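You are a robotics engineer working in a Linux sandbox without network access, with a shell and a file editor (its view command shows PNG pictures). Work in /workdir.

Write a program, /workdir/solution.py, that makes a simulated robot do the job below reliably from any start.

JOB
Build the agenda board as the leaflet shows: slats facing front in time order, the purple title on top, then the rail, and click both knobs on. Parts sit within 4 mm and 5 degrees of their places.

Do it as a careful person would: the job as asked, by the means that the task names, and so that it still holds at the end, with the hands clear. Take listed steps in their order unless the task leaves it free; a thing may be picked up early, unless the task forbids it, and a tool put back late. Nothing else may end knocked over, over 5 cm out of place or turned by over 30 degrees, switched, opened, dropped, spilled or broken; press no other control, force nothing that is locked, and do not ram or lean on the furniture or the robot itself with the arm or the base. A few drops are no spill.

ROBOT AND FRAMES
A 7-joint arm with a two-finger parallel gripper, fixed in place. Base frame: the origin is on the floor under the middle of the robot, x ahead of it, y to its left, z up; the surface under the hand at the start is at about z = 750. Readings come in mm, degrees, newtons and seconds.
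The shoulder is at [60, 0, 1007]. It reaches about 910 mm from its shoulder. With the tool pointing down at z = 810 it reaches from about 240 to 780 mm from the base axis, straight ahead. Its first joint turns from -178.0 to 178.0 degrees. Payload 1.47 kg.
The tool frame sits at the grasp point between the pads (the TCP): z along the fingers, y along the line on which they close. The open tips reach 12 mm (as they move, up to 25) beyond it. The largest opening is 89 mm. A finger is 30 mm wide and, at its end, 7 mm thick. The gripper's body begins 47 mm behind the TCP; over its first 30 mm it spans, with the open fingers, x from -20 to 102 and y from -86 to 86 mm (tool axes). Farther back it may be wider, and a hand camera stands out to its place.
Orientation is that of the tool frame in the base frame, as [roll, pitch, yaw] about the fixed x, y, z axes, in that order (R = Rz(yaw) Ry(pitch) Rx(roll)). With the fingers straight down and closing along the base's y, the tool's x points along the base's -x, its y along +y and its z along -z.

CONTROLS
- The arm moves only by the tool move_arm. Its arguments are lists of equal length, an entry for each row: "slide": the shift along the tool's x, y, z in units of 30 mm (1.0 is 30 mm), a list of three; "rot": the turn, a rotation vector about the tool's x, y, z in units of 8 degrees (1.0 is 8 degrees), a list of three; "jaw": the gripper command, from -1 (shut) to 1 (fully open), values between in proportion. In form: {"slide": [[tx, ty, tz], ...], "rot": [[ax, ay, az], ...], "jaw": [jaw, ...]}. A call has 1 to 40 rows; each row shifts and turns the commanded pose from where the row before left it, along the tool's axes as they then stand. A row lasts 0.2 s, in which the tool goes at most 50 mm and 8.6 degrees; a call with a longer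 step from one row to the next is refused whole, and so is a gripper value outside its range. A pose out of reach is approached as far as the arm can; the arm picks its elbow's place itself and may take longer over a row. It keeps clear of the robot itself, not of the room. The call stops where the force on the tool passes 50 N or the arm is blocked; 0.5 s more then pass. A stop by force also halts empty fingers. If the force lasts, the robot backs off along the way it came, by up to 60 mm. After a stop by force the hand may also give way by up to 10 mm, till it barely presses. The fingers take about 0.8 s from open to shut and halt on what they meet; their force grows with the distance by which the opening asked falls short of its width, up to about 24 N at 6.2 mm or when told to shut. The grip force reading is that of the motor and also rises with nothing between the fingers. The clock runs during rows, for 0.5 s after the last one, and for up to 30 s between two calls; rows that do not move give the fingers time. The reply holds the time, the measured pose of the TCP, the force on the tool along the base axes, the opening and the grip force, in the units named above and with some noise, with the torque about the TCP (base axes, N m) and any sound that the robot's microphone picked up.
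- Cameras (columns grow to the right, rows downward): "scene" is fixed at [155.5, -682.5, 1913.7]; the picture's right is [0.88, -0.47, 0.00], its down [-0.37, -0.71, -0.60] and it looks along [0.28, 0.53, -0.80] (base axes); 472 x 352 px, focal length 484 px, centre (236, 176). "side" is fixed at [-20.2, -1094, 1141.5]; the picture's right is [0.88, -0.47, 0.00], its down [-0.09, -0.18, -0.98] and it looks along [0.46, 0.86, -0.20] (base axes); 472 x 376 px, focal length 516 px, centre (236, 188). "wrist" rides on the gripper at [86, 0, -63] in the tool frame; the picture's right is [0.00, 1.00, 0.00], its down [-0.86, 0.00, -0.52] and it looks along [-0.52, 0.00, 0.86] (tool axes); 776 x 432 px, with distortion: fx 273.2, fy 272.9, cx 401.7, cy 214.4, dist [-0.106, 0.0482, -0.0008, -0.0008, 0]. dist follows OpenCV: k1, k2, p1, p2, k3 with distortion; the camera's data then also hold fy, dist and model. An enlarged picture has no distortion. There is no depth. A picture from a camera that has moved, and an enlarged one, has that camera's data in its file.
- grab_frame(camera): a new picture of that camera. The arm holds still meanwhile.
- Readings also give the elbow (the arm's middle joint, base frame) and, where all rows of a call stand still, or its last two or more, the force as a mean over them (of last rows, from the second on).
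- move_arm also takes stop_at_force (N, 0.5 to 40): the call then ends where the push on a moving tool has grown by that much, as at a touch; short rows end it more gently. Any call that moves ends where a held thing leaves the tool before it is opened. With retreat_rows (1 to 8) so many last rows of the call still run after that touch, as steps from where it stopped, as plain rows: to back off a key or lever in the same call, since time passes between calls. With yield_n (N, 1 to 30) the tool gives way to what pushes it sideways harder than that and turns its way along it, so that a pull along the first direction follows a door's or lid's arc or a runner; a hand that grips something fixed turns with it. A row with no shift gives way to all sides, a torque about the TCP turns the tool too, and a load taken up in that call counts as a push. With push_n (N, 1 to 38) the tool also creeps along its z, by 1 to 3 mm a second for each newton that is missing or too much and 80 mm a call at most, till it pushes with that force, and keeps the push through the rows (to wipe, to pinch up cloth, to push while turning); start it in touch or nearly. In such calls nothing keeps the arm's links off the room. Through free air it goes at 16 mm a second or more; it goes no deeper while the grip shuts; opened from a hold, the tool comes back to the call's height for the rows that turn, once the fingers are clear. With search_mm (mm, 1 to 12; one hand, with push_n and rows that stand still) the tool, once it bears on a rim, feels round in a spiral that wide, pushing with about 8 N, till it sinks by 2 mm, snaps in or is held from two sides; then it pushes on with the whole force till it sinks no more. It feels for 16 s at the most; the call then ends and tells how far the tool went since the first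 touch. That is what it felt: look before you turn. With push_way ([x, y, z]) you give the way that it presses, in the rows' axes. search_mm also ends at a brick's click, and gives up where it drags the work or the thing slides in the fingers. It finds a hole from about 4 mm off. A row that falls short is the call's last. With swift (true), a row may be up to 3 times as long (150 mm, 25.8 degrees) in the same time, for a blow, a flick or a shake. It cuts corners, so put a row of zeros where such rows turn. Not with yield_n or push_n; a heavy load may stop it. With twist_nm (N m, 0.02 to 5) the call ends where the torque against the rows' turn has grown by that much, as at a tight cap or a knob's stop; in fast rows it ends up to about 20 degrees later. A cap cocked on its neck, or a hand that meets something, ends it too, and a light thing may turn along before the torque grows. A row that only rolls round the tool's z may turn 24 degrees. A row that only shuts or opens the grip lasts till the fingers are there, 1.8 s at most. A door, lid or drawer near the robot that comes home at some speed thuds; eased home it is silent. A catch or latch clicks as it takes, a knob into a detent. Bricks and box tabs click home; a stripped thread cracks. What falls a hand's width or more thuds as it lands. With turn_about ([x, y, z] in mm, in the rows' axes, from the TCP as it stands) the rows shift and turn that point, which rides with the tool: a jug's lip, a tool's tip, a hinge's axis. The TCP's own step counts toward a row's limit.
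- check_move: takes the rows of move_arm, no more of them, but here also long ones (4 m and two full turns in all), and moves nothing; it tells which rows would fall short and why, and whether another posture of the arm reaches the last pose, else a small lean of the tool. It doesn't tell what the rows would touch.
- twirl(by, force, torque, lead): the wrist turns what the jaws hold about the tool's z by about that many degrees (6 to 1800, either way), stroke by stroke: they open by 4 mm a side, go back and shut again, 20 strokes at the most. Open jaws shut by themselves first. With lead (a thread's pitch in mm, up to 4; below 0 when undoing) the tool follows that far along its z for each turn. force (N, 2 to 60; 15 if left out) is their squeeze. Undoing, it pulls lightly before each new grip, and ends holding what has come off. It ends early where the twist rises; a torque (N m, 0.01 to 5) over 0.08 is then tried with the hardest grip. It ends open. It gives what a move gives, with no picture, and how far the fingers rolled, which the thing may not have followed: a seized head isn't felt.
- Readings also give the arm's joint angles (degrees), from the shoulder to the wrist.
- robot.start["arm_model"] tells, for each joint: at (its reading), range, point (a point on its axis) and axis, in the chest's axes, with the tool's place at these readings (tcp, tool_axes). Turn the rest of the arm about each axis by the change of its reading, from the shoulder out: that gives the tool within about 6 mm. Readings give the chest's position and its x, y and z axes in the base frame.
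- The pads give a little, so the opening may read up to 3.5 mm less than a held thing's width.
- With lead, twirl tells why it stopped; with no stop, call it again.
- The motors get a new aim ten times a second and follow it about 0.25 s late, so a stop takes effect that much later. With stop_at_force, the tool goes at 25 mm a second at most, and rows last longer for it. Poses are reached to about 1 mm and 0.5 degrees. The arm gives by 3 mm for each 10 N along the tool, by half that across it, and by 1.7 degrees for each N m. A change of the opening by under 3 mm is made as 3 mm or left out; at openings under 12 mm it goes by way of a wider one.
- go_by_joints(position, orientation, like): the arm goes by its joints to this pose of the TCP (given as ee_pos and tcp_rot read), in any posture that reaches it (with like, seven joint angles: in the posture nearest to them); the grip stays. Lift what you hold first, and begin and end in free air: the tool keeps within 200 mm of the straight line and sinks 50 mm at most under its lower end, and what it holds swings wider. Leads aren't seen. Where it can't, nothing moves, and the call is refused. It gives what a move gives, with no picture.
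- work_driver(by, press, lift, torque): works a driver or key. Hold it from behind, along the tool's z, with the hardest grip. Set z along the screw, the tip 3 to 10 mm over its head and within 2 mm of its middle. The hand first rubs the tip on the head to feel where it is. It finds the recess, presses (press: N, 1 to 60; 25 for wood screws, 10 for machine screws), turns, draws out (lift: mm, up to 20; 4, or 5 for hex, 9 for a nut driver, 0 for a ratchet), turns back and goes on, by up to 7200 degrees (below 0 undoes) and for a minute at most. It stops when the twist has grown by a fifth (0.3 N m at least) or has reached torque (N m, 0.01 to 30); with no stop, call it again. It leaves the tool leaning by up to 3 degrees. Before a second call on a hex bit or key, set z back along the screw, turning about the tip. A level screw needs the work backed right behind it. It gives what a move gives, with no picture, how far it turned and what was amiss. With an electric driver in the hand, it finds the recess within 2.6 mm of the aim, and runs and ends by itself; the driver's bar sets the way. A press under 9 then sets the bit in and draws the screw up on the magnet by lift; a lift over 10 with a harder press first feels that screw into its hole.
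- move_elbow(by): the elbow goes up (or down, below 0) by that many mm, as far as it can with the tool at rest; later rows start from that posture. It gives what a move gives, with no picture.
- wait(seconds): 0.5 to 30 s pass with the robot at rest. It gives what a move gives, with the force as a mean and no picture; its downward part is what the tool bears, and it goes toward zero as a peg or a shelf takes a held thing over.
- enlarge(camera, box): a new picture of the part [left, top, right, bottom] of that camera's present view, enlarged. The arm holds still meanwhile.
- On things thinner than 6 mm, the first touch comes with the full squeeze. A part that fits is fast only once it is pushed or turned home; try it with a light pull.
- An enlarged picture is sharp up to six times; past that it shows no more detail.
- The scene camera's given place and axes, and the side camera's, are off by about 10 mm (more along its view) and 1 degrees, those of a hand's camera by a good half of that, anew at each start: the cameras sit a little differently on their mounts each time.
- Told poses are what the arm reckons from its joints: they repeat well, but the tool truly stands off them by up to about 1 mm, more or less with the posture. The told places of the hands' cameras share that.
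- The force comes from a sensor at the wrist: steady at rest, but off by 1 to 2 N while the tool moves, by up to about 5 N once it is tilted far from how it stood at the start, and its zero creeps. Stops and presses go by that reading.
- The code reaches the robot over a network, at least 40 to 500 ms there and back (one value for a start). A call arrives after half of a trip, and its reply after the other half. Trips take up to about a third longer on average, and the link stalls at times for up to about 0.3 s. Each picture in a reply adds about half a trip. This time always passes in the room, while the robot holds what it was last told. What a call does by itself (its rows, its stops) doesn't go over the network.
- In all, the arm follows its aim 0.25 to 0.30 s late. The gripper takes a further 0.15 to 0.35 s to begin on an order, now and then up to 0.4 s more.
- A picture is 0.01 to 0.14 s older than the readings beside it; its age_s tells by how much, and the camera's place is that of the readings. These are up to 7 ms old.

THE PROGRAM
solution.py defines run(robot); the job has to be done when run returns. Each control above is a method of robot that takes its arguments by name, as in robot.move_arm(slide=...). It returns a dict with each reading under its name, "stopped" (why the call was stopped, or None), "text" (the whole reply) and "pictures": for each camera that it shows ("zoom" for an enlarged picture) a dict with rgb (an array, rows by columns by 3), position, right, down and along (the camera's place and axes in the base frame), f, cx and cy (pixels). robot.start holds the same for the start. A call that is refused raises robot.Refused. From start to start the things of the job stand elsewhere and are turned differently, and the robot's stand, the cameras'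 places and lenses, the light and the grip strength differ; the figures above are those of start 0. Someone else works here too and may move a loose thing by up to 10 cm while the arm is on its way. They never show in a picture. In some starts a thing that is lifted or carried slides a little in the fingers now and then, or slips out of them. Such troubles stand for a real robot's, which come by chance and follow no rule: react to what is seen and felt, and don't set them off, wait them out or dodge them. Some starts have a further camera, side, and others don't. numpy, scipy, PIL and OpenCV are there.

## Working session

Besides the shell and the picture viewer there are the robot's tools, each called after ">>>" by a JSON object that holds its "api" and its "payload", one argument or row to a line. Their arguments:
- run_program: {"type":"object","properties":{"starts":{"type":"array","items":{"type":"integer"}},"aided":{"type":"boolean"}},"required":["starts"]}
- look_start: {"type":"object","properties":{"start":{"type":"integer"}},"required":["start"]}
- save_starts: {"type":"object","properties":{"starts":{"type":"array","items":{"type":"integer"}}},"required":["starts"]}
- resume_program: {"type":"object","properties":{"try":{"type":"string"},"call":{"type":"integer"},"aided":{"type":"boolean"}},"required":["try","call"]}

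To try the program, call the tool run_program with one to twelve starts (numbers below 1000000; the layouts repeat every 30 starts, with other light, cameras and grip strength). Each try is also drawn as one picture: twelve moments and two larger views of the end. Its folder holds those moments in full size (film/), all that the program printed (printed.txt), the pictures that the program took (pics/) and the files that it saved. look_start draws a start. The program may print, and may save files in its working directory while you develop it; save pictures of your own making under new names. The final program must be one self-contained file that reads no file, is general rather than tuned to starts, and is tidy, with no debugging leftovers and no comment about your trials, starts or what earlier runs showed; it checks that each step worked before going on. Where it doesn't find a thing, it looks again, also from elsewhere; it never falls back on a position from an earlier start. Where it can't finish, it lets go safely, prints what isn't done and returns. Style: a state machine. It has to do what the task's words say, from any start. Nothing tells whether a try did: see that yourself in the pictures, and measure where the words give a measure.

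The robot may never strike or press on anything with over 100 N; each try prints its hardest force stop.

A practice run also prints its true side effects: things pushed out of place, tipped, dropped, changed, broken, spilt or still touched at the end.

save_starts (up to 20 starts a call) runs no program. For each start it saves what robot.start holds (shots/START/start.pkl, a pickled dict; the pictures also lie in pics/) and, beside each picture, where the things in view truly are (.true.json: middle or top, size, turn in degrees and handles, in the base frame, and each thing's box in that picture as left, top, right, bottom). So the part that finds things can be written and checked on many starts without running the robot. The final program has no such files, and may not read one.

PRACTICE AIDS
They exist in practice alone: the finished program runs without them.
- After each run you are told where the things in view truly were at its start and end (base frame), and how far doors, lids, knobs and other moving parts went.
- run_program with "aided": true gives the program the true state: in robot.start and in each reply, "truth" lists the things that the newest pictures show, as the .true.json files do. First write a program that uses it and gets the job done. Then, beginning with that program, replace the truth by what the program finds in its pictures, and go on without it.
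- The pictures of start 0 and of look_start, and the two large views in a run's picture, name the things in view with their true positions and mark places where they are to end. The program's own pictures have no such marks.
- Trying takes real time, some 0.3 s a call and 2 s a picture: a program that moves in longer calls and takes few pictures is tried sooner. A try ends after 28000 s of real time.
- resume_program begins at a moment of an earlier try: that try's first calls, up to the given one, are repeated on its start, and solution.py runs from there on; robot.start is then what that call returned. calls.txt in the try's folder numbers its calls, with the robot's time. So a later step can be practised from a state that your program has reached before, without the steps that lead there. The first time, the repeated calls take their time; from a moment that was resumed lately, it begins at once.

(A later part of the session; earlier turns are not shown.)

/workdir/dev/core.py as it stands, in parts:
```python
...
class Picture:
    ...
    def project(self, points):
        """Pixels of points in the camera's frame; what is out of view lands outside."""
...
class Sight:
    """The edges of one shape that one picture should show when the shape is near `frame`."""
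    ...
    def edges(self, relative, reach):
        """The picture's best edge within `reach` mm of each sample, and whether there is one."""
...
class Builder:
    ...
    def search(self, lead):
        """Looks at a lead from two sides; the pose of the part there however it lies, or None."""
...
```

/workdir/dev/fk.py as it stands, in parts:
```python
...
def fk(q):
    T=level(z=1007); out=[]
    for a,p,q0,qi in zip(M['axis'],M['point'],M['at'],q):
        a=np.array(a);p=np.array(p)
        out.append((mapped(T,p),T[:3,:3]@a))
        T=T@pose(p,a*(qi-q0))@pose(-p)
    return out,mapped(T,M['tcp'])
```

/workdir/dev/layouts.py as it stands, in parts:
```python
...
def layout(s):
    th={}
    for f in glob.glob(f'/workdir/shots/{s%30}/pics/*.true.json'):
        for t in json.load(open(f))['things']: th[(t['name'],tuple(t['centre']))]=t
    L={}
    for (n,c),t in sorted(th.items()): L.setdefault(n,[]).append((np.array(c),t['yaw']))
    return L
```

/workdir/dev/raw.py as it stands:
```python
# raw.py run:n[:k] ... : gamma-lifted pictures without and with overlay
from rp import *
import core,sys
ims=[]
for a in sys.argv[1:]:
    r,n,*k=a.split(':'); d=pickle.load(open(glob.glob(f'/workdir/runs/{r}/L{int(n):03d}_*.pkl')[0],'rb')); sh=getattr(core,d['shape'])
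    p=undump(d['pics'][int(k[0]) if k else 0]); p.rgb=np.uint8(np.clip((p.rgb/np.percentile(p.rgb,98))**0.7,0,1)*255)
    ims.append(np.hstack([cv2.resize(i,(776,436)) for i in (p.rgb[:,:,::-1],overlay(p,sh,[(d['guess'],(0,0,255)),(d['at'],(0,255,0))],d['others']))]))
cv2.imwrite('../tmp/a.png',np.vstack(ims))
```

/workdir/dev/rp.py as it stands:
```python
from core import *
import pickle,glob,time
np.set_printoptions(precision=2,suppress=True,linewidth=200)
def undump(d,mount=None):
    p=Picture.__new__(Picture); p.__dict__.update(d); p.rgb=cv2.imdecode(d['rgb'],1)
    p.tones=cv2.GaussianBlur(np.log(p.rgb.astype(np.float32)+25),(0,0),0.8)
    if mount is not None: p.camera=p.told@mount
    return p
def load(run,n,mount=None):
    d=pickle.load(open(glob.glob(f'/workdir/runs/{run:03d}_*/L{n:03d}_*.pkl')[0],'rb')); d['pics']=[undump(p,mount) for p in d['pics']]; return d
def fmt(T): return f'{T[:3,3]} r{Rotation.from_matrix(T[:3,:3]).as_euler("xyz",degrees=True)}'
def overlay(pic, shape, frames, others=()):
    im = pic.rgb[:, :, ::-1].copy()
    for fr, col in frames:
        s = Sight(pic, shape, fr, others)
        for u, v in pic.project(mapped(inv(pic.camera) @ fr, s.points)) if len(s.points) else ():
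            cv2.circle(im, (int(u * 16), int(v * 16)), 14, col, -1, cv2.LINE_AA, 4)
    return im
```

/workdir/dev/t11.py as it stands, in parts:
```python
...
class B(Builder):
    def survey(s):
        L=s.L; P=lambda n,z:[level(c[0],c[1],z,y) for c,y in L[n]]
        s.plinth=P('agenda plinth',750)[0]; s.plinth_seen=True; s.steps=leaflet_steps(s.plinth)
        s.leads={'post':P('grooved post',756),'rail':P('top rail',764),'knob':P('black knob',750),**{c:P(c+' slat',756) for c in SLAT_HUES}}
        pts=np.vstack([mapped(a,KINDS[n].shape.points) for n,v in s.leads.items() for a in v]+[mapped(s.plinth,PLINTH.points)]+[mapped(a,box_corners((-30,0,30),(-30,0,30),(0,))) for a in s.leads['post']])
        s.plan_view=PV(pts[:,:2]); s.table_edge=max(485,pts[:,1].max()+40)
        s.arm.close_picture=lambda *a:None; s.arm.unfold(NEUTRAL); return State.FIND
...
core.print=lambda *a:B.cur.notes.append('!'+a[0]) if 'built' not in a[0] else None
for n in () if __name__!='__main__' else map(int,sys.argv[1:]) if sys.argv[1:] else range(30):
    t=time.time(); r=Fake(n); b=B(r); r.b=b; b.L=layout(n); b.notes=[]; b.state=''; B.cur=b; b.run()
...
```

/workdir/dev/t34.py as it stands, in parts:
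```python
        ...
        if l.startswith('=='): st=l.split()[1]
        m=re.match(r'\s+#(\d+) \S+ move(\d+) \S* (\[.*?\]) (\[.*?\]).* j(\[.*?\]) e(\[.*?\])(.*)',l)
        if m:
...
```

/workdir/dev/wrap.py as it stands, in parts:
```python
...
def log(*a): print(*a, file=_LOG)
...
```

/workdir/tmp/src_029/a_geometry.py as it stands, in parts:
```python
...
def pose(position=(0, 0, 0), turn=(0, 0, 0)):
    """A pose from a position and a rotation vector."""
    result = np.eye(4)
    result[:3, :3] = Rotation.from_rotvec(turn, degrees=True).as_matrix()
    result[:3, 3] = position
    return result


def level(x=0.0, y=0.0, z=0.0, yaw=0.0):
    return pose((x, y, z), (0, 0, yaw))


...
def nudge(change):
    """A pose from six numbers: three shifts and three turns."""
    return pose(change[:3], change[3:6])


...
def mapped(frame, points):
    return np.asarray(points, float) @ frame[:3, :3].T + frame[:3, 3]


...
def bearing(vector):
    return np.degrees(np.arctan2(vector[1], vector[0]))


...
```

```bash
cd /workdir/runs; sed -n '1,/== FIND/p' 029_start119/log.txt | sed -E 's/F\[[^]]*\]//' | cut -c1-175 | grep -v "spot [bgtyorpmw]"; grep -A3 "== CHECK" 029_start119/log.txt | head -0; awk '/^== /{s=$2" "$3} /^  L[0-9]+_/{if (s ~ /CHECK|PICK|GAUGE/) print s, $0}' 029_start119/log.txt | cut -c1-120 | head -50
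```

```text
== SURVEY post call 0 real 0
   #1 1.8 move6  [390.6, -34.1, 1163.9] [179.7, 0.2, 180.0]  w88.7 j[69, -44, -42, 106, -29, 107, -153] e[31, -177, 1245]  
   #2 5.3 go_b0  [430.9, -190.3, 1163.0] [-179.9, -28.9, -27.5]  w88.7 j[-67, -39, 27, 124, 26, 63, -20] e[26, 144, 1265]  
   #3 7.0 go_b0  [430.7, -189.5, 1163.3] [-180.0, -28.9, -27.3]  w88.7 j[-22, -33, -4, 126, -4, 58, 3] e[-49, 40, 1281]  
  route [array([ 431., -190., 1163.])] 0.0s
   #4 7.8 move1  [430.8, -189.9, 1163.1] [-180.0, -28.9, -27.3]  w88.7 j[-22, -33, -4, 126, -3, 58, 3] e[-49, 40, 1281]  
   #5 grab_frame  (432, 776, 3) f273.2
  route [array([ 432.,  263., 1164.])] 0.0s
   #6 11.7 move12  [432.5, 262.8, 1163.9] [-180.0, -28.1, 35.2]  w88.7 j[11, -26, 19, 119, 13, 59, -10] e[-28, 0, 1291]  
   #7 grab_frame  (432, 776, 3) f273.2
== STUDY post call 7 real 11
  spot dark (517,21,86) (511,-87,86) (519,129,86) (701,-592,93) (804,-4,86) 3.3s
  route [array([ 641.,  -50., 1082.])] 0.1s
   #8 16.3 move10  [640.0, -49.3, 1082.5] [179.9, 0.1, 40.5]  w88.7 j[-3, 23, -2, 68, 1, 89, -46] e[222, -11, 1256]  
   #9 enlarge [170, 21, 424, 254] (436, 776, 3) f484.1
  L001_PLINTH sup 1.00 d [-1.66 -1.52 -6.09] r [-0.83  0.13  1.02] at [518.34  18.99 743.91] r[-0.83  0.14 86.61] 2.5s
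  route [array([ 522.,  197., 1042.])] 0.0s
   #10 22.4 move20  [522.0, 196.4, 1041.9] [179.7, -38.4, -80.0]  w88.7 j[24, 18, 18, 87, -37, 98, 125] e[178, 71, 1271]  
   #11 enlarge [340, 36, 500, 273] (436, 776, 3) f482.4
  L002_PLINTH sup 0.98 d [ 1.68  0.42 -7.2 ] r [ 0.1  -0.32 -0.13] at [517.99  20.79 742.8 ] r[ 0.1  -0.32 86.48] 2.7s
  route [array([ 317.,   47., 1041.])] 0.0s
   #12 25.2 move7  [315.5, 46.5, 1040.5] [179.9, -39.7, -33.1]  w88.7 j[34, -65, 6, 161, -33, 72, 77] e[-146, -131, 1177]  
   #13 enlarge [223, 60, 458, 245] (436, 776, 3) f611.0
  L003_PLINTH sup 1.00 d [ 2.51 -0.63 -5.22] r [ 0.11 -0.25  0.07] at [518.92  22.45 744.78] r[ 0.11 -0.25 86.62] 2.7s
  route [array([ 507., -156., 1042.])] 0.0s
   #14 29.5 move15  [506.2, -156.5, 1041.6] [179.8, -39.0, 84.0]  w88.7 j[88, -80, -68, 95, -40, 99, -67] e[97, -287, 1075]  
   #15 31.2 move0  [506.1, -156.7, 1041.4] [179.9, -38.7, 84.1]  w88.7 j[88, -23, -112, 97, 15, 87, -110] e[103, -135, 1269]  
  route [array([ 450.,   50., 1150.])] 0.0s
   #16 34.5 move13  [449.4, 50.3, 1149.5] [179.9, -19.9, 0.0]  w88.7 j[91, 70, -140, 116, 59, 105, -41] e[87, 262, 1145]  
   ?? text out of reach, approached as far as the arm can: row 1
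   #17 35.6 move0  [449.5, 50.1, 1149.4] [179.9, -19.8, -0.1]  w88.7 j[105, 59, -138, 118, 49, 93, -34] e[33, 233, 1190]  
   #18 40.2 go_b0  [450.7, 49.8, 1150.2] [180.0, -19.8, 0.2]  w88.7 j[7, -31, 2, 122, -2, 69, 8] e[-44, -11, 1286]  
  route [array([ 507., -156., 1042.])] 0.0s
   #19 43.4 move13  [507.7, -155.7, 1042.6] [179.9, -38.5, 84.3]  w88.7 j[17, 22, -65, 93, 48, 106, -134] e[200, -7, 1269]  
   #20 enlarge [334, 35, 464, 266] (436, 776, 3) f497.5
  L004_PLINTH sup 0.98 d [-1.55 -1.91 -5.88] r [-0.49  0.13 -0.32] at [520.39  19.02 744.12] r[-0.49  0.13 86.25] 2.0s
  calib [ 1.23 -1.74 -5.72] [-0.04 -0.11 -0.53] [518.87  20.91 749.87] r[-0.   -0.   86.97] 0.96
  print 0.032
  print 0.0
  print 0.0
  print 0.0
  print 0.0
  print 0.0
  print 0.287
  print 0.0
== FIND post call 20 real 114
PICK post   L009_POST sup 0.84 d [ 1.39 -0.83  0.42] r [ 0.26 -0.03  0.36] at [ 699.44 -176.56  757.05] r[  0.22  -0.03 
GAUGE post   L010_POST sup 0.89 d [ 0.06 -1.3  -0.46] r [-0.52 -0.06 -0.16] at [ 698.62 -176.65  796.52] r[ -0.37   0.04
CHECK post   L016_POST sup 0.89 d [-1.44  1.38  1.13] r [-0.15  0.03 -0.48] at [525.63 128.2  758.5 ] r[ -0.15   0.03 -9
PICK post   L017_POST sup 0.89 d [ 1.72 -0.42  0.44] r [-0.18  0.4   0.33] at [ 728.12 -227.16  756.83] r[ -0.15   0.41 
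GAUGE post   L018_POST sup 0.90 d [-0.25 -1.22  0.06] r [-0.09 -0.09  0.02] at [ 728.25 -226.36  796.57] r[ -0.16   0.52
CHECK post   L022_POST sup 0.87 d [ 0.55 -1.68  1.03] r [ 0.14 -0.09  0.4 ] at [514.72 -84.3  758.39] r[ 0.14 -0.09 87.3
PICK blue   L024_SLAT sup 0.90 d [-0.15 -3.38  0.13] r [0.09 0.   0.03] at [560.34 345.97 756.15] r[  0.22   0.01 -77.99
GAUGE blue   L025_SLAT sup 1.00 d [ 0.19 -1.5   0.  ] r [ 0.01 -0.   -0.15] at [558.47 346.28 790.42] r[ -3.6    0.11 -7
CHECK blue   L028_SLAT sup 0.77 d [-3.46  2.54 -0.09] r [-0.02  0.    0.08] at [521.59  24.23 785.77] r[ -0.02   0.   -9
PICK blue   L043_SLAT sup 0.39 d [ 0.    0.19 -0.  ] r [ 0.    0.   -0.07] at [513.33  21.21 787.84] r[-31.97   0.2  -92
PICK blue   L060_SLAT sup 0.45 d [-0.07  2.46  0.  ] r [ 0.  -0.  -0.1] at [515.35  21.18 787.88] r[-31.92   0.2  -92.99
PICK blue   L077_SLAT sup 0.64 d [-0.46  2.84 -0.07] r [ 0.03  0.   -0.09] at [515.61  18.55 788.64] r[-31.87   0.2  -93
PICK teal   L097_SLAT sup 1.00 d [-1.63 -3.97  0.12] r [0.1  0.01 0.03] at [659.97 367.24 756.22] r[  0.21   0.01 -77.98
GAUGE teal   L098_SLAT sup 1.00 d [ 0.38 -0.92  0.  ] r [ 0.   -0.   -0.13] at [658.84 367.31 790.82] r[  0.06   0.01 -7
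CHECK teal   L101_SLAT sup 0.53 d [ 3.1   3.62 -0.01] r [-0.   -0.   -0.04] at [522.32  17.62 809.86] r[ -0.    -0.   -9
PICK green   L123_SLAT sup 0.89 d [ 0.12 -3.58  0.05] r [0.04 0.   0.01] at [493.95 332.12 756.25] r[  0.14   0.01 -78.0
GAUGE green   L124_SLAT sup 1.00 d [-0.38 -0.77  0.  ] r [ 0.    0.   -0.19] at [493.21 331.85 790.04] r[  0.25   0.11 -
CHECK green   L127_SLAT sup 0.83 d [-0.01  2.98 -0.05] r [ 0.05 -0.    0.19] at [521.86  20.76 833.82] r[  0.05  -0.   -
PICK yellow   L129_SLAT sup 0.99 d [ 0.41 -4.03  0.08] r [ 0.07  0.   -0.08] at [593.29 353.12 755.99] r[  0.18  -0.01 -
GAUGE yellow   L130_SLAT sup 1.00 d [ 0.25 -1.3   0.  ] r [ 0.01 -0.   -0.2 ] at [591.85 353.51 789.57] r[  0.16   0.09 
CHECK yellow   L133_SLAT sup 1.00 d [-3.16  2.65  0.24] r [-0.1   0.01 -0.1 ] at [521.66  23.92 858.11] r[ -0.1    0.01 
PICK orange   L155_SLAT sup 1.00 d [ 1.37 -3.58  0.06] r [0.07 0.   0.1 ] at [460.45 325.23 755.95] r[  0.19   0.   -77.
GAUGE orange   L156_SLAT sup 1.00 d [ 0.1  -1.08 -0.  ] r [ 0.01  0.   -0.16] at [459.9  325.12 790.14] r[  0.16   0.1  
CHECK orange   L159_SLAT sup 0.87 d [-4.1   2.66 -0.11] r [-0.01  0.01 -0.02] at [521.74  24.86 881.75] r[ -0.01   0.01 
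PICK red   L181_SLAT sup 0.94 d [ 0.25 -4.63  0.09] r [0.08 0.   0.13] at [626.17 360.01 756.05] r[  0.21  -0.   -77.93]
GAUGE red   L182_SLAT sup 1.00 d [-0.34 -1.17 -0.  ] r [ 0.07  0.   -0.13] at [624.88 359.79 789.84] r[  0.2    0.1  -77
CHECK red   L185_SLAT sup 1.00 d [-2.1   2.95 -0.09] r [-0.01  0.   -0.02] at [521.93  22.84 905.77] r[ -0.01   0.   -93
PICK purple   L187_SLAT sup 0.94 d [-1.2  -4.13  0.11] r [0.08 0.   0.12] at [526.7  339.34 756.  ] r[  0.22   0.01 -77.
GAUGE purple   L188_SLAT sup 1.00 d [-0.32 -1.26  0.  ] r [ 0.01 -0.   -0.14] at [526.31 339.28 790.09] r[  0.07   0.01 
CHECK purple   L191_SLAT sup 0.77 d [-3.32  2.62 -0.18] r [-0.02  0.01  0.13] at [521.66  24.08 929.69] r[ -0.02   0.01 
PICK rail   L215_RAIL sup 0.95 d [ 2.93 -3.43 -0.43] r [-0.    0.06  0.03] at [ 499.33 -276.86  763.35] r[ -0.05   0.04 
GAUGE rail   L216_RAIL sup 0.88 d [ 0.28 -1.36  0.59] r [ 0.01 -0.01 -0.15] at [ 500.14 -277.26  795.27] r[  0.1    0.05
CHECK rail   L220_RAIL sup 0.72 d [-1.29  3.16 -0.57] r [-0.06 -0.   -0.1 ] at [522.09  22.03 954.79] r[ -0.06  -0.   -9
PICK knob   L222_KNOB sup 0.79 d [-2.43 -0.56  0.35] r [ 0.01 -0.02 -0.  ] at [ 574.37 -338.4   750.31] r[  0.02  -0.02 
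GAUGE knob   L223_KNOB sup 0.68 d [ 0.12 -1.41 -0.  ] r [-0.07 -0.   -0.01] at [ 574.32 -337.44  794.61] r[  0.13   0.08
GAUGE knob   L224_KNOB sup 0.85 d [ 0.   -1.22 -0.73] r [-0.03 -0.   -0.  ] at [ 574.13 -337.52  795.34] r[  0.18   0.08
GAUGE knob   L225_KNOB sup 0.76 d [-0.02 -1.01  0.  ] r [ 0. -0. -0.] at [ 574.2  -337.64  795.09] r[  0.21  -0.18 -29.9
CHECK knob   L231_KNOB sup 0.89 d [-0.11  1.84  0.96] r [-0.05 -0.    0.  ] at [526.51 130.76 964.33] r[ -0.05  -0.   -9
PICK knob   L234_KNOB sup 0.83 d [-0.15  2.85 -0.13] r [-0.02 -0.01 -0.  ] at [ 572.16 -267.24  749.81] r[  0.01  -0.02 
GAUGE knob   L235_KNOB sup 0.52 d [ 0.35 -0.63  0.  ] r [ 0.02 -0.    0.01] at [ 572.06 -265.01  794.13] r[  0.57  -0.02
GAUGE knob   L236_KNOB sup 0.77 d [ 0.   -1.02  2.6 ] r [-0.01  0.   -0.  ] at [ 571.87 -264.55  791.53] r[  0.54  -0.02
GAUGE knob   L237_KNOB sup 0.62 d [-1.72 -1.01  0.  ] r [-0.02 -0.   -0.01] at [ 573.02 -265.04  793.69] r[  0.48  -0.86
CHECK knob   L243_KNOB sup 0.94 d [-0.44 -1.83  1.01] r [0.02 0.   0.  ] at [514.86 -89.47 964.38] r[ 0.02  0.   86.97] 
```

```bash
cd /workdir/dev; cat fk.py; python3 - <<'E'
import pickle
s=pickle.load(open('/workdir/shots/29/start.pkl','rb'))
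print(s.keys()); print(s['arm_model'])
E
```

```text
import pickle,glob,numpy as np
from core import *
_s=pickle.load(open(sorted(glob.glob('/workdir/shots/*/start.pkl'))[0],'rb')); M=_s['arm_model']
def fk(q):
    T=level(z=1007); out=[]
    for a,p,q0,qi in zip(M['axis'],M['point'],M['at'],q):
        a=np.array(a);p=np.array(p)
        out.append((mapped(T,p),T[:3,:3]@a))
        T=T@pose(p,a*(qi-q0))@pose(-p)
    return out,mapped(T,M['tcp'])
dict_keys(['stopped', 'text', 'time', 'ee_pos', 'tcp_rot', 'contact_force', 'moment', 'width', 'grip_force', 'joint angles', 'elbow', 'chest position', 'chest axes', 'pictures', 'arm_model'])
{'at': [46.87, -13.24, -9.96, 114.14, -2.51, 78.77, -142.62], 'range': [[-175.0, 175.0], [-116.0, 118.0], [-175.0, 175.0], [-3.0, 181.0], [-175.0, 175.0], [-95.0, 178.0], [-175.0, 175.0]], 'point': [[60.0, 0.0, 0.0], [60.0, 0.0, 0.0], [14.1, -49.0, 285.2], [55.1, -18.5, 297.1], [335.1, 193.3, 307.2], [335.1, 193.3, 307.2], [395.7, 239.6, 210.4]], 'axis': [[0.0, 0.0, 1.0], [-0.7298, 0.6836, 0.0], [-0.1566, -0.1672, 0.9734], [-0.6037, 0.7962, 0.0396], [0.7774, 0.599, -0.1922], [-0.6109, 0.7917, -0.0033], [0.0041, -0.0011, -1.0]], 'slides': [False, False, False, False, False, False, False], 'tcp': [396.3, 239.5, 60.6], 'tool_axes': [[-1.0, -0.0048, -0.0041], [-0.0048, 1.0, -0.0011], [0.0041, -0.0011, -1.0]]}
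```

```bash
cd /workdir/dev; python3 raw.py 029_start122:5 029_start122:7 029_start122:2
```

```text
(no output)
```

View /workdir/tmp/a.png

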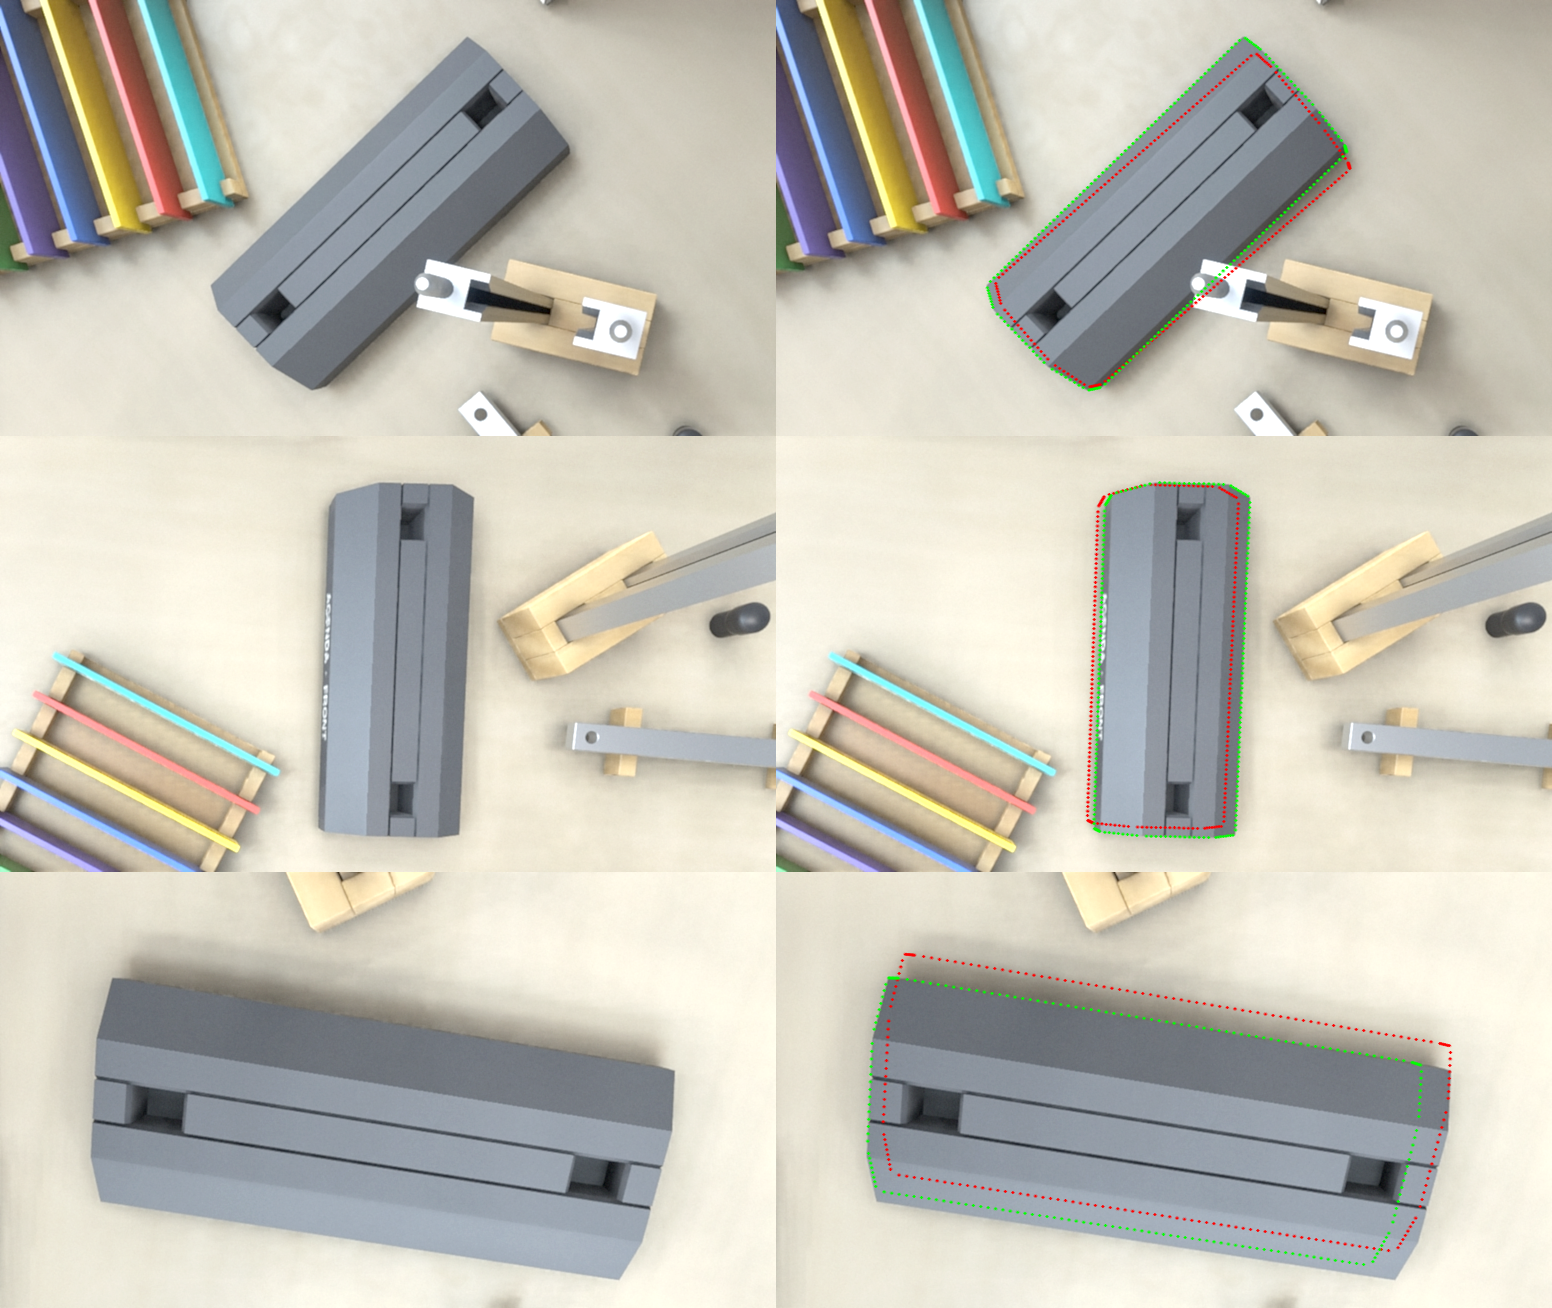

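```bash
cd /workdir/dev; sed -n 1,140p ../src/a_geometry.py | grep -n "def \|^[A-Z]" ; grep -n -A8 "def mean_level" ../src/a_geometry.py; sed -n 235,281p ../src/a_geometry.py
cat > t42.py <<'E'
# does a mount + joint offset model explain all sightings of a run?
from rp import *
import sys,re,core
from fk import fk
from layouts import layout
def records(run):
    st=None; q=None; out=[]; done=0
    for l in open(f'/workdir/runs/{run}/log.txt'):
        if l.startswith('=='): st=l.split()[1:3]
        m=re.search(r' j(\[.*?\])',l)
        if m: q=np.array(eval(m[1]),float)
        m=re.match(r'  (L\d+_(\w+)) sup (\S+)',l)
        if m and float(m[3])>0.8 and st[0] in('STUDY','CHECK','FIND','PICK'):
            d=pickle.load(open(f'/workdir/runs/{run}/{m[1]}.pkl','rb'))
            if len(d['pics'])==1 and d['span'][0]>2 and m[2]!='KNOB': out.append((st[0],st[1],m[2],q,d))
    return out
def twists(q):
    js,_=fk(q); return js
def corrected(told,js,dq,mount):
    T=np.eye(4)
    for (p,a),d in zip(js,dq): T=T@pose(p,a*d)@pose(-p)
    return T@told@nudge(mount)
if __name__=='__main__':
  for run in sys.argv[1:]:
    R=records(run); L=layout(int(run.split('start')[1])); obs=[]; keys={}
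    for st,name,shape,q,d in R:
        p=undump(d['pics'][0]); sh=getattr(core,shape); s=Sight(p,sh,d['at'],d['others'])
        rel=inv(p.camera)@d['at']
        px,nrm,clear,scale=s.edges(rel,0.6)
        at=d['at']
        if st=='STUDY': at=level(*at[:2,3],750,bearing(at[:3,0]))
        if st=='FIND' and name=='rail' and shape=='POST': continue
        key=next((k for k,v in keys.items() if k[0]==shape and norm(v[:2,3]-at[:2,3])<14 and abs(v[2,3]-at[2,3])<10 and v[:3,0]@at[:3,0]>.9),None)
        if key is None:
            key=(shape,len(keys)); keys[key]=level(*at[:2,3],750 if st=='STUDY' else d['guess'][2,3],bearing(at[:3,0]))
        obs.append((key,st,name,p,s.points[clear],px[clear],nrm[clear],scale,twists(q)))
    K=list(keys); pl=keys[K[0]]; free={k:i for i,k in enumerate(K)}
    seated={k:inv(pl)@keys[k] for k in K[1:] if abs((inv(pl)@keys[k])[1,3])<10}
    for k,v in seated.items(): seated[k]=level(np.round(v[0,3]/105.5)*105.5,0,v[2,3],np.round(bearing(v[:3,0])/180)*180)
    for sj in (1e-4,0.1,0.3):
        sig=np.r_[6,6,6,.5,.5,.5,[sj]*7,np.concatenate([[0.4,0.3,0.1] if k in seated else [10,10,3] for k in K])]
        def poses(v):
            P={k:keys[k]@level(v[13+3*i],v[14+3*i],0,v[15+3*i]) for k,i in free.items()}
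            for k,s in seated.items(): i=free[k]; P[k]=P[K[0]]@s@level(v[13+3*i],v[14+3*i],0,v[15+3*i])
            return P
        def res(v,split=False):
            P=poses(v); r=[((p.project(mapped(inv(corrected(p.told,js,v[6:13],v[:6]))@P[key],pts[::3]))-px[::3])*n[::3]).sum(1)/sc for key,st,name,p,pts,px,n,sc,js in obs]
            if split: return r
            return np.r_[np.concatenate([x/np.sqrt(len(x))*6 for x in r]),v/sig]
        v=least_squares(res,np.zeros(len(sig)),x_scale=sig,max_nfev=15).x
        r=np.array([np.sqrt((x**2).mean()) for x in res(v,True)])
        print(run,sj,'mount',v[:6],'dq',v[6:13],'rms',np.sqrt((r**2).mean()).round(2),r.max().round(2),'plinth',poses(v)[K[0]][:2,3],L['agenda plinth'][0][0][:2])
E
timeout 500 python3 t42.py 029_start119 029_start123 029_start126
```

```text
3:Everything is found with the wrist camera: roughly by colour and outline in a plan view of
22:TABLE = 750.0
23:UP = np.array([0.0, 0.0, 1.0])
24:UPRIGHT = np.eye(4)
25:NOTHING = np.zeros((0, 4, 4))
30:def pose(position=(0, 0, 0), turn=(0, 0, 0)):
38:def level(x=0.0, y=0.0, z=0.0, yaw=0.0):
42:def pitched(angle):
46:def rolled(angle):
50:def nudge(change):
55:def raised(frame, height):
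59:def mapped(frame, points):
63:def turn_of(frame):
67:def bearing(vector):
71:def toward(angle):
75:def wrapped(angle):
79:def mean_level(frames):
85:def difference(first, second):
91:def unit(vectors):
95:def across(vectors, axes):
100:def box(x, y, z):
108:def grown(boxes, margin):
114:def gaps(moving, fixed, ample=25.0):
130:def headroom(boxes, fixed, least):
136:def behind(boxes, eye, points):
79:def mean_level(frames):
80-    """The level pose on the table in the middle of those given."""
81-    mean = np.mean(frames, axis=0)
82-    return level(*mean[:2, 3], TABLE, bearing(mean[:3, 0]))
83-
84-
85-def difference(first, second):
86-    """Distance and angle between two poses."""
87-    step = inv(first) @ second
        levels = mapped(at, self.corners)[:, 2]
        return levels.min(), levels.max()


# ------------------------------------------------------------------------------- the kit
# Each part has its origin in the middle of its underside, x along it and its front at -y.

PLINTH_HEIGHT = 36.0
SOCKET_X, SOCKET_FLOOR = 106.0, 7.5
POST_HEIGHT, PIN_HEIGHT, PIN_X = 198.0, 18.0, -4.0
POST_TOP = SOCKET_FLOOR + POST_HEIGHT
HOLE_X = SOCKET_X - PIN_X
POST_SEATS = [level(SOCKET_X, 0, SOCKET_FLOOR, 180), level(-SOCKET_X, 0, SOCKET_FLOOR, 0)]
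SLAT_HEIGHT, RAIL_HEIGHT, KNOB_HEIGHT = 24.0, 8.0, 26.0
BLOCK_SOCKET_X, HOLDER_FLOOR, SLOT_DEPTH, REST_HEIGHT = 30.0, 6.0, 9.0, 14.0

# The slats from the bottom up, as the leaflet shows them, with the range of their hues when
# the table's colour is taken for white.
SLAT_HUES = {"blue": (212, 234), "teal": (172, 208), "green": (85, 170), "yellow": (42, 72),
             "orange": (15, 39), "red": (-20, 13), "purple": (236, 285)}


def groove_lip(side):
    section = [(2.9, 0), (9, 0), (9, POST_HEIGHT), (5.9, POST_HEIGHT), (2.9, POST_HEIGHT - 6)]
    return np.array([(x, side * y, z) for x in (5, 12) for y, z in section], float)


def hole_rim(x, radius, z):
    ring = lathe_corners([(radius, z)], x)
    return [(start, end, UP, -UP) for start, end in zip(ring, np.roll(ring, 1, axis=0))]


PLINTH = Shape([np.vstack([box_corners((-135, 135), (-55, 55), (2.7, 20)),
                           box_corners((-135, 135), (-28, 28), (PLINTH_HEIGHT,))])], creases=False)
POST = Shape([box_corners((-12, 5), (-9, 9), (0, POST_HEIGHT)), groove_lip(1), groove_lip(-1),
              lathe_corners([(4, POST_HEIGHT), (4, POST_HEIGHT + 13),
                             (2, POST_HEIGHT + PIN_HEIGHT)], PIN_X, 12)], spacing=5.0)
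SLAT = Shape([box_corners((-100, 100), (-2.5, 2.5), (0, SLAT_HEIGHT))])
RAIL = Shape([box_corners((-124, 124), (-11, 11), (0, RAIL_HEIGHT))],
             hole_rim(HOLE_X, 5.2, RAIL_HEIGHT) + hole_rim(-HOLE_X, 5.2, RAIL_HEIGHT))
KNOB = Shape([lathe_corners([(11, 0), (11, 14)]),
              lathe_corners([(11, 13), (12.5, 16), (12.5, 21), (7, KNOB_HEIGHT)])], creases=False)

FLAT_SLATS = [SLAT.stance(rolled(angle)) for angle in (90, -90)]
UPENDED_SLAT = SLAT.stance(rolled(180))
LYING_POSTS = [POST.stance(pitched(90) @ level(yaw=angle)) for angle in (0, 90, 180, 270)]
LYING_KNOB, TIPPED_KNOB, UPENDED_KNOB = [KNOB.stance(pitched(angle)) for angle in (82, 145, 180)]
029_start119 0.0001 mount [ 3.4  -3.45 -6.71 -0.46 -0.8   0.47] dq [-0. -0.  0.  0.  0.  0.  0.] rms 1.24 3.67 plinth [520.3   23.19] [516.  20.]
029_start119 0.1 mount [ 1.85 -3.52 -3.9  -0.61 -0.72  0.74] dq [-0.01 -0.38 -0.08 -0.08  0.13  0.41  0.02] rms 1.05 3.58 plinth [518.67  23.39] [516.  20.]
029_start119 0.3 mount [ 1.69 -3.45 -3.33 -0.6  -0.65  0.66] dq [-0.04 -0.43 -0.1  -0.12  0.13  0.45  0.18] rms 1.05 3.57 plinth [518.84  22.96] [516.  20.]
029_start123 0.0001 mount [-3.46  1.29 16.97  0.66 -0.47 -0.15] dq [-0.  0. -0. -0. -0. -0.  0.] rms 0.24 0.45 plinth [554.56 265.59] [555. 265.]
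029_start123 0.1 mount [-3.09  1.17 16.88  0.65 -0.49 -0.08] dq [ 0.01  0.06 -0.06 -0.04 -0.01 -0.03  0.01] rms 0.22 0.37 plinth [555.39 265.19] [555. 265.]
029_start123 0.3 mount [-3.09  1.12 16.86  0.64 -0.46 -0.13] dq [ 0.04  0.06 -0.08 -0.04 -0.02 -0.03  0.09] rms 0.22 0.37 plinth [555.4  265.35] [555. 265.]
029_start126 0.0001 mount [-8.64 -2.33 -0.22  0.12  0.46  0.1 ] dq [-0.  0.  0.  0. -0.  0. -0.] rms 0.29 0.49 plinth [565.05 149.61] [566. 149.]
029_start126 0.1 mount [-8.27 -2.14 -0.34  0.12  0.42  0.21] dq [ 0.01  0.01 -0.02 -0.03 -0.1   0.06 -0.01] rms 0.25 0.47 plinth [564.89 148.52] [566. 149.]
029_start126 0.3 mount [-8.19 -2.07 -0.37  0.12  0.41  0.22] dq [ 0.03  0.02 -0.04 -0.04 -0.11  0.07 -0.03] rms 0.25 0.48 plinth [564.82 148.53] [566. 149.]
```

```bash
cd /workdir/dev; cat >> t42.py <<'E'
        if sj==1e-4 and len(sys.argv)==2:
            P=poses(v)
            for o,x in zip(obs,r):
                key,st,name,p=o[:4]; rel=inv(corrected(p.told,o[-1],v[6:13],v[:6]))@P[key]
                f=least_squares(lambda u:np.r_[((p.project(mapped(rel@level(u[0],u[1],0,u[2]),o[4]))-o[5])*o[6]).sum(1),u*.1],np.zeros(3))
                print(st,name,key,x.round(2),'shift',P[key][:2,:2]@f.x[:2],f.x[2].round(2),'left',np.sqrt((f.fun**2).mean()).round(2),'eye',p.told[:3,3].round(),'head',round(bearing(-p.told[:3,1])))
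E
timeout 500 python3 t42.py 029_start119 | cut -c1-170
```

```text
029_start119 0.0001 mount [ 3.4  -3.45 -6.71 -0.46 -0.8   0.47] dq [-0. -0.  0.  0.  0.  0.  0.] rms 1.24 3.67 plinth [520.3   23.19] [516.  20.]
STUDY post ('PLINTH', 0) 0.71 shift [0.81 0.31] 0.27 left 0.18 eye [ 706.    7. 1146.] head 40
STUDY post ('PLINTH', 0) 1.31 shift [-0.85 -0.42] 0.66 left 0.99 eye [ 528.  168. 1145.] head -80
STUDY post ('PLINTH', 0) 1.06 shift [0.22 1.29] 0.27 left 0.96 eye [ 338.   32. 1145.] head -33
STUDY post ('PLINTH', 0) 3.13 shift [-1.6  -4.93] 0.43 left 0.37 eye [ 511. -128. 1146.] head 84
PICK post ('POST', 1) 0.46 shift [-0.07  0.01] 0.52 left 2.77 eye [ 728. -228. 1100.] head -62
CHECK post ('POST', 2) 0.67 shift [-0.8  -0.36] -1.63 left 2.15 eye [ 445.  131. 1135.] head 19
PICK post ('POST', 3) 0.19 shift [-0.04  0.04] -0.41 left 1.18 eye [ 780. -199. 1100.] head 28
CHECK post ('POST', 4) 1.46 shift [ 2.2  -1.01] -0.51 left 3.14 eye [ 434.  -81. 1135.] head -12
PICK blue ('SLAT', 5) 0.13 shift [ 0.02 -0.02] 0.04 left 0.5 eye [557. 414. 911.] head 103
FIND teal ('SLAT', 6) 1.08 shift [ 1.17 -0.76] -0.49 left 0.48 eye [ 545.  346. 1136.] head 35
PICK teal ('SLAT', 6) 1.02 shift [-1.54  0.93] -0.49 left 0.39 eye [651. 432. 910.] head 102
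FIND green ('SLAT', 7) 0.86 shift [ 0.85 -0.27] -0.38 left 0.49 eye [ 379.  307. 1135.] head 44
PICK green ('SLAT', 7) 0.83 shift [-1.3   0.49] -0.48 left 0.55 eye [483. 399. 911.] head 102
CHECK green ('SLAT', 8) 0.46 shift [0.23 0.26] 0.39 left 0.25 eye [ 400.   27. 1135.] head 5
PICK yellow ('SLAT', 9) 0.12 shift [-0.02 -0.01] -0.01 left 0.4 eye [583. 420. 910.] head 102
CHECK yellow ('SLAT', 10) 0.35 shift [0.31 1.05] 0.18 left 0.56 eye [ 412.   28. 1136.] head 5
PICK orange ('SLAT', 11) 0.13 shift [ 0.02 -0.01] 0.01 left 0.42 eye [450. 393. 909.] head 102
CHECK orange ('SLAT', 12) 0.54 shift [0.28 1.5 ] 0.23 left 0.3 eye [ 424.   30. 1135.] head 4
PICK red ('SLAT', 13) 0.18 shift [-0.03 -0.  ] 0.0 left 0.52 eye [617. 427. 910.] head 102
CHECK red ('SLAT', 14) 0.44 shift [0.36 0.08] 0.24 left 0.52 eye [ 429.   30. 1134.] head 5
PICK purple ('SLAT', 15) 0.15 shift [-0.02  0.02] -0.02 left 0.48 eye [517. 404. 910.] head 102
PICK rail ('RAIL', 16) 3.67 shift [5.62 5.03] -4.2 left 0.65 eye [ 490. -363.  903.] head -98
029_start119 0.1 mount [ 1.85 -3.52 -3.9  -0.61 -0.72  0.74] dq [-0.01 -0.38 -0.08 -0.08  0.13  0.41  0.02] rms 1.05 3.58 plinth [518.67  23.39] [516.  20.]
029_start119 0.3 mount [ 1.69 -3.45 -3.33 -0.6  -0.65  0.66] dq [-0.04 -0.43 -0.1  -0.12  0.13  0.45  0.18] rms 1.05 3.57 plinth [518.84  22.96] [516.  20.]
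```

```bash
cd /workdir/dev; sed -i 's/if abs((inv(pl)@keys\[k\])\[1,3\])<10}/if abs((inv(pl)@keys[k])[1,3])<10 and abs((inv(pl)@keys[k])[0,3])<130}/' t42.py; sed -i 's/if sj==1e-4 and/if sj==0.1 and/' t42.py; timeout 500 python3 t42.py 029_start119 | cut -c1-170;  timeout 500 python3 t42.py 017_start63 021_start103 025_start13 025_start9 027_start117| cut -c1-170
```

```text
029_start119 0.0001 mount [ 4.9   1.69 -4.53  0.4  -0.64 -0.63] dq [ 0. -0.  0.  0. -0.  0.  0.] rms 0.6 1.53 plinth [519.58  21.33] [516.  20.]
029_start119 0.1 mount [ 3.18  1.5  -5.83  0.15 -0.35 -0.44] dq [-0.   -0.01  0.15  0.08 -0.14  0.22 -0.02] rms 0.27 0.71 plinth [516.89  20.68] [516.  20.]
STUDY post ('PLINTH', 0) 0.2 shift [-0.06  0.14] 0.02 left 0.19 eye [ 706.    7. 1146.] head 40
STUDY post ('PLINTH', 0) 0.3 shift [-0.17 -0.25] -0.01 left 0.33 eye [ 528.  168. 1145.] head -80
STUDY post ('PLINTH', 0) 0.33 shift [ 0.05 -0.01] -0.01 left 0.48 eye [ 338.   32. 1145.] head -33
STUDY post ('PLINTH', 0) 0.41 shift [ 0.14 -0.48] -0.07 left 0.31 eye [ 511. -128. 1146.] head 84
PICK post ('POST', 1) 0.15 shift [-0.04  0.02] 0.21 left 0.95 eye [ 728. -228. 1100.] head -62
CHECK post ('POST', 2) 0.18 shift [ 0.1  -0.03] -0.49 left 0.87 eye [ 445.  131. 1135.] head 19
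PICK post ('POST', 3) 0.16 shift [-0.03  0.04] -0.07 left 1.09 eye [ 780. -199. 1100.] head 28
CHECK post ('POST', 4) 0.25 shift [-0.17 -0.07] 0.87 left 1.1 eye [ 434.  -81. 1135.] head -12
PICK blue ('SLAT', 5) 0.11 shift [ 0.03 -0.02] 0.05 left 0.45 eye [557. 414. 911.] head 103
FIND teal ('SLAT', 6) 0.24 shift [-0.04 -0.24] 0.07 left 0.62 eye [ 545.  346. 1136.] head 35
PICK teal ('SLAT', 6) 0.14 shift [0.1  0.13] 0.05 left 0.35 eye [651. 432. 910.] head 102
FIND green ('SLAT', 7) 0.28 shift [ 0.18 -0.07] -0.08 left 0.53 eye [ 379.  307. 1135.] head 44
PICK green ('SLAT', 7) 0.24 shift [-0.28  0.16] -0.08 left 0.51 eye [483. 399. 911.] head 102
CHECK green ('SLAT', 8) 0.2 shift [ 0.04 -0.03] 0.14 left 0.26 eye [ 400.   27. 1135.] head 5
PICK yellow ('SLAT', 9) 0.1 shift [-0.   -0.01] 0.0 left 0.34 eye [583. 420. 910.] head 102
CHECK yellow ('SLAT', 10) 0.41 shift [0.12 2.69] -0.08 left 0.21 eye [ 412.   28. 1136.] head 5
PICK orange ('SLAT', 11) 0.12 shift [ 0.03 -0.01] 0.02 left 0.41 eye [450. 393. 909.] head 102
CHECK orange ('SLAT', 12) 0.71 shift [0.05 2.87] -0.04 left 0.33 eye [ 424.   30. 1135.] head 4
PICK red ('SLAT', 13) 0.17 shift [-0.02 -0.01] 0.02 left 0.49 eye [617. 427. 910.] head 102
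CHECK red ('SLAT', 14) 0.19 shift [0.14 2.8 ] 0.01 left 0.61 eye [ 429.   30. 1134.] head 5
PICK purple ('SLAT', 15) 0.13 shift [-0.01  0.02] -0.01 left 0.41 eye [517. 404. 910.] head 102
PICK rail ('RAIL', 16) 0.19 shift [ 0.01 -0.01] -0.02 left 0.68 eye [ 490. -363.  903.] head -98
029_start119 0.3 mount [ 3.3   1.53 -5.88  0.14 -0.4  -0.33] dq [-0.01  0.    0.16  0.07 -0.15  0.23 -0.15] rms 0.27 0.72 plinth [516.79  20.57] [516.  20.]
017_start63 0.0001 mount [-4.88  1.84  0.62  0.25 -0.42 -0.65] dq [-0.  0. -0. -0.  0. -0. -0.] rms 0.31 0.6 plinth [553.1  264.54] [555. 265.]
017_start63 0.1 mount [-5.29  1.86  1.45  0.3  -0.34 -0.57] dq [-0.02  0.03 -0.02 -0.12  0.07 -0.11 -0.02] rms 0.23 0.44 plinth [554.71 265.48] [555. 265.]
017_start63 0.3 mount [-5.2   1.94  1.45  0.32 -0.38 -0.48] dq [-0.09  0.04 -0.02 -0.14  0.08 -0.11 -0.12] rms 0.23 0.43 plinth [555.11 264.97] [555. 265.]Traceback (most recent call last):
  File "/workdir/dev/t42.py", line 25, in <module>
    R=records(run); L=layout(int(run.split('start')[1])); obs=[]; keys={}
  File "/workdir/dev/t42.py", line 8, in records
    for l in open(f'/workdir/runs/{run}/log.txt'):
             ~~~~^^^^^^^^^^^^^^^^^^^^^^^^^^^^^^^^
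FileNotFoundError: [Errno 2] No such file or directory: '/workdir/runs/021_start103/log.txt'
```

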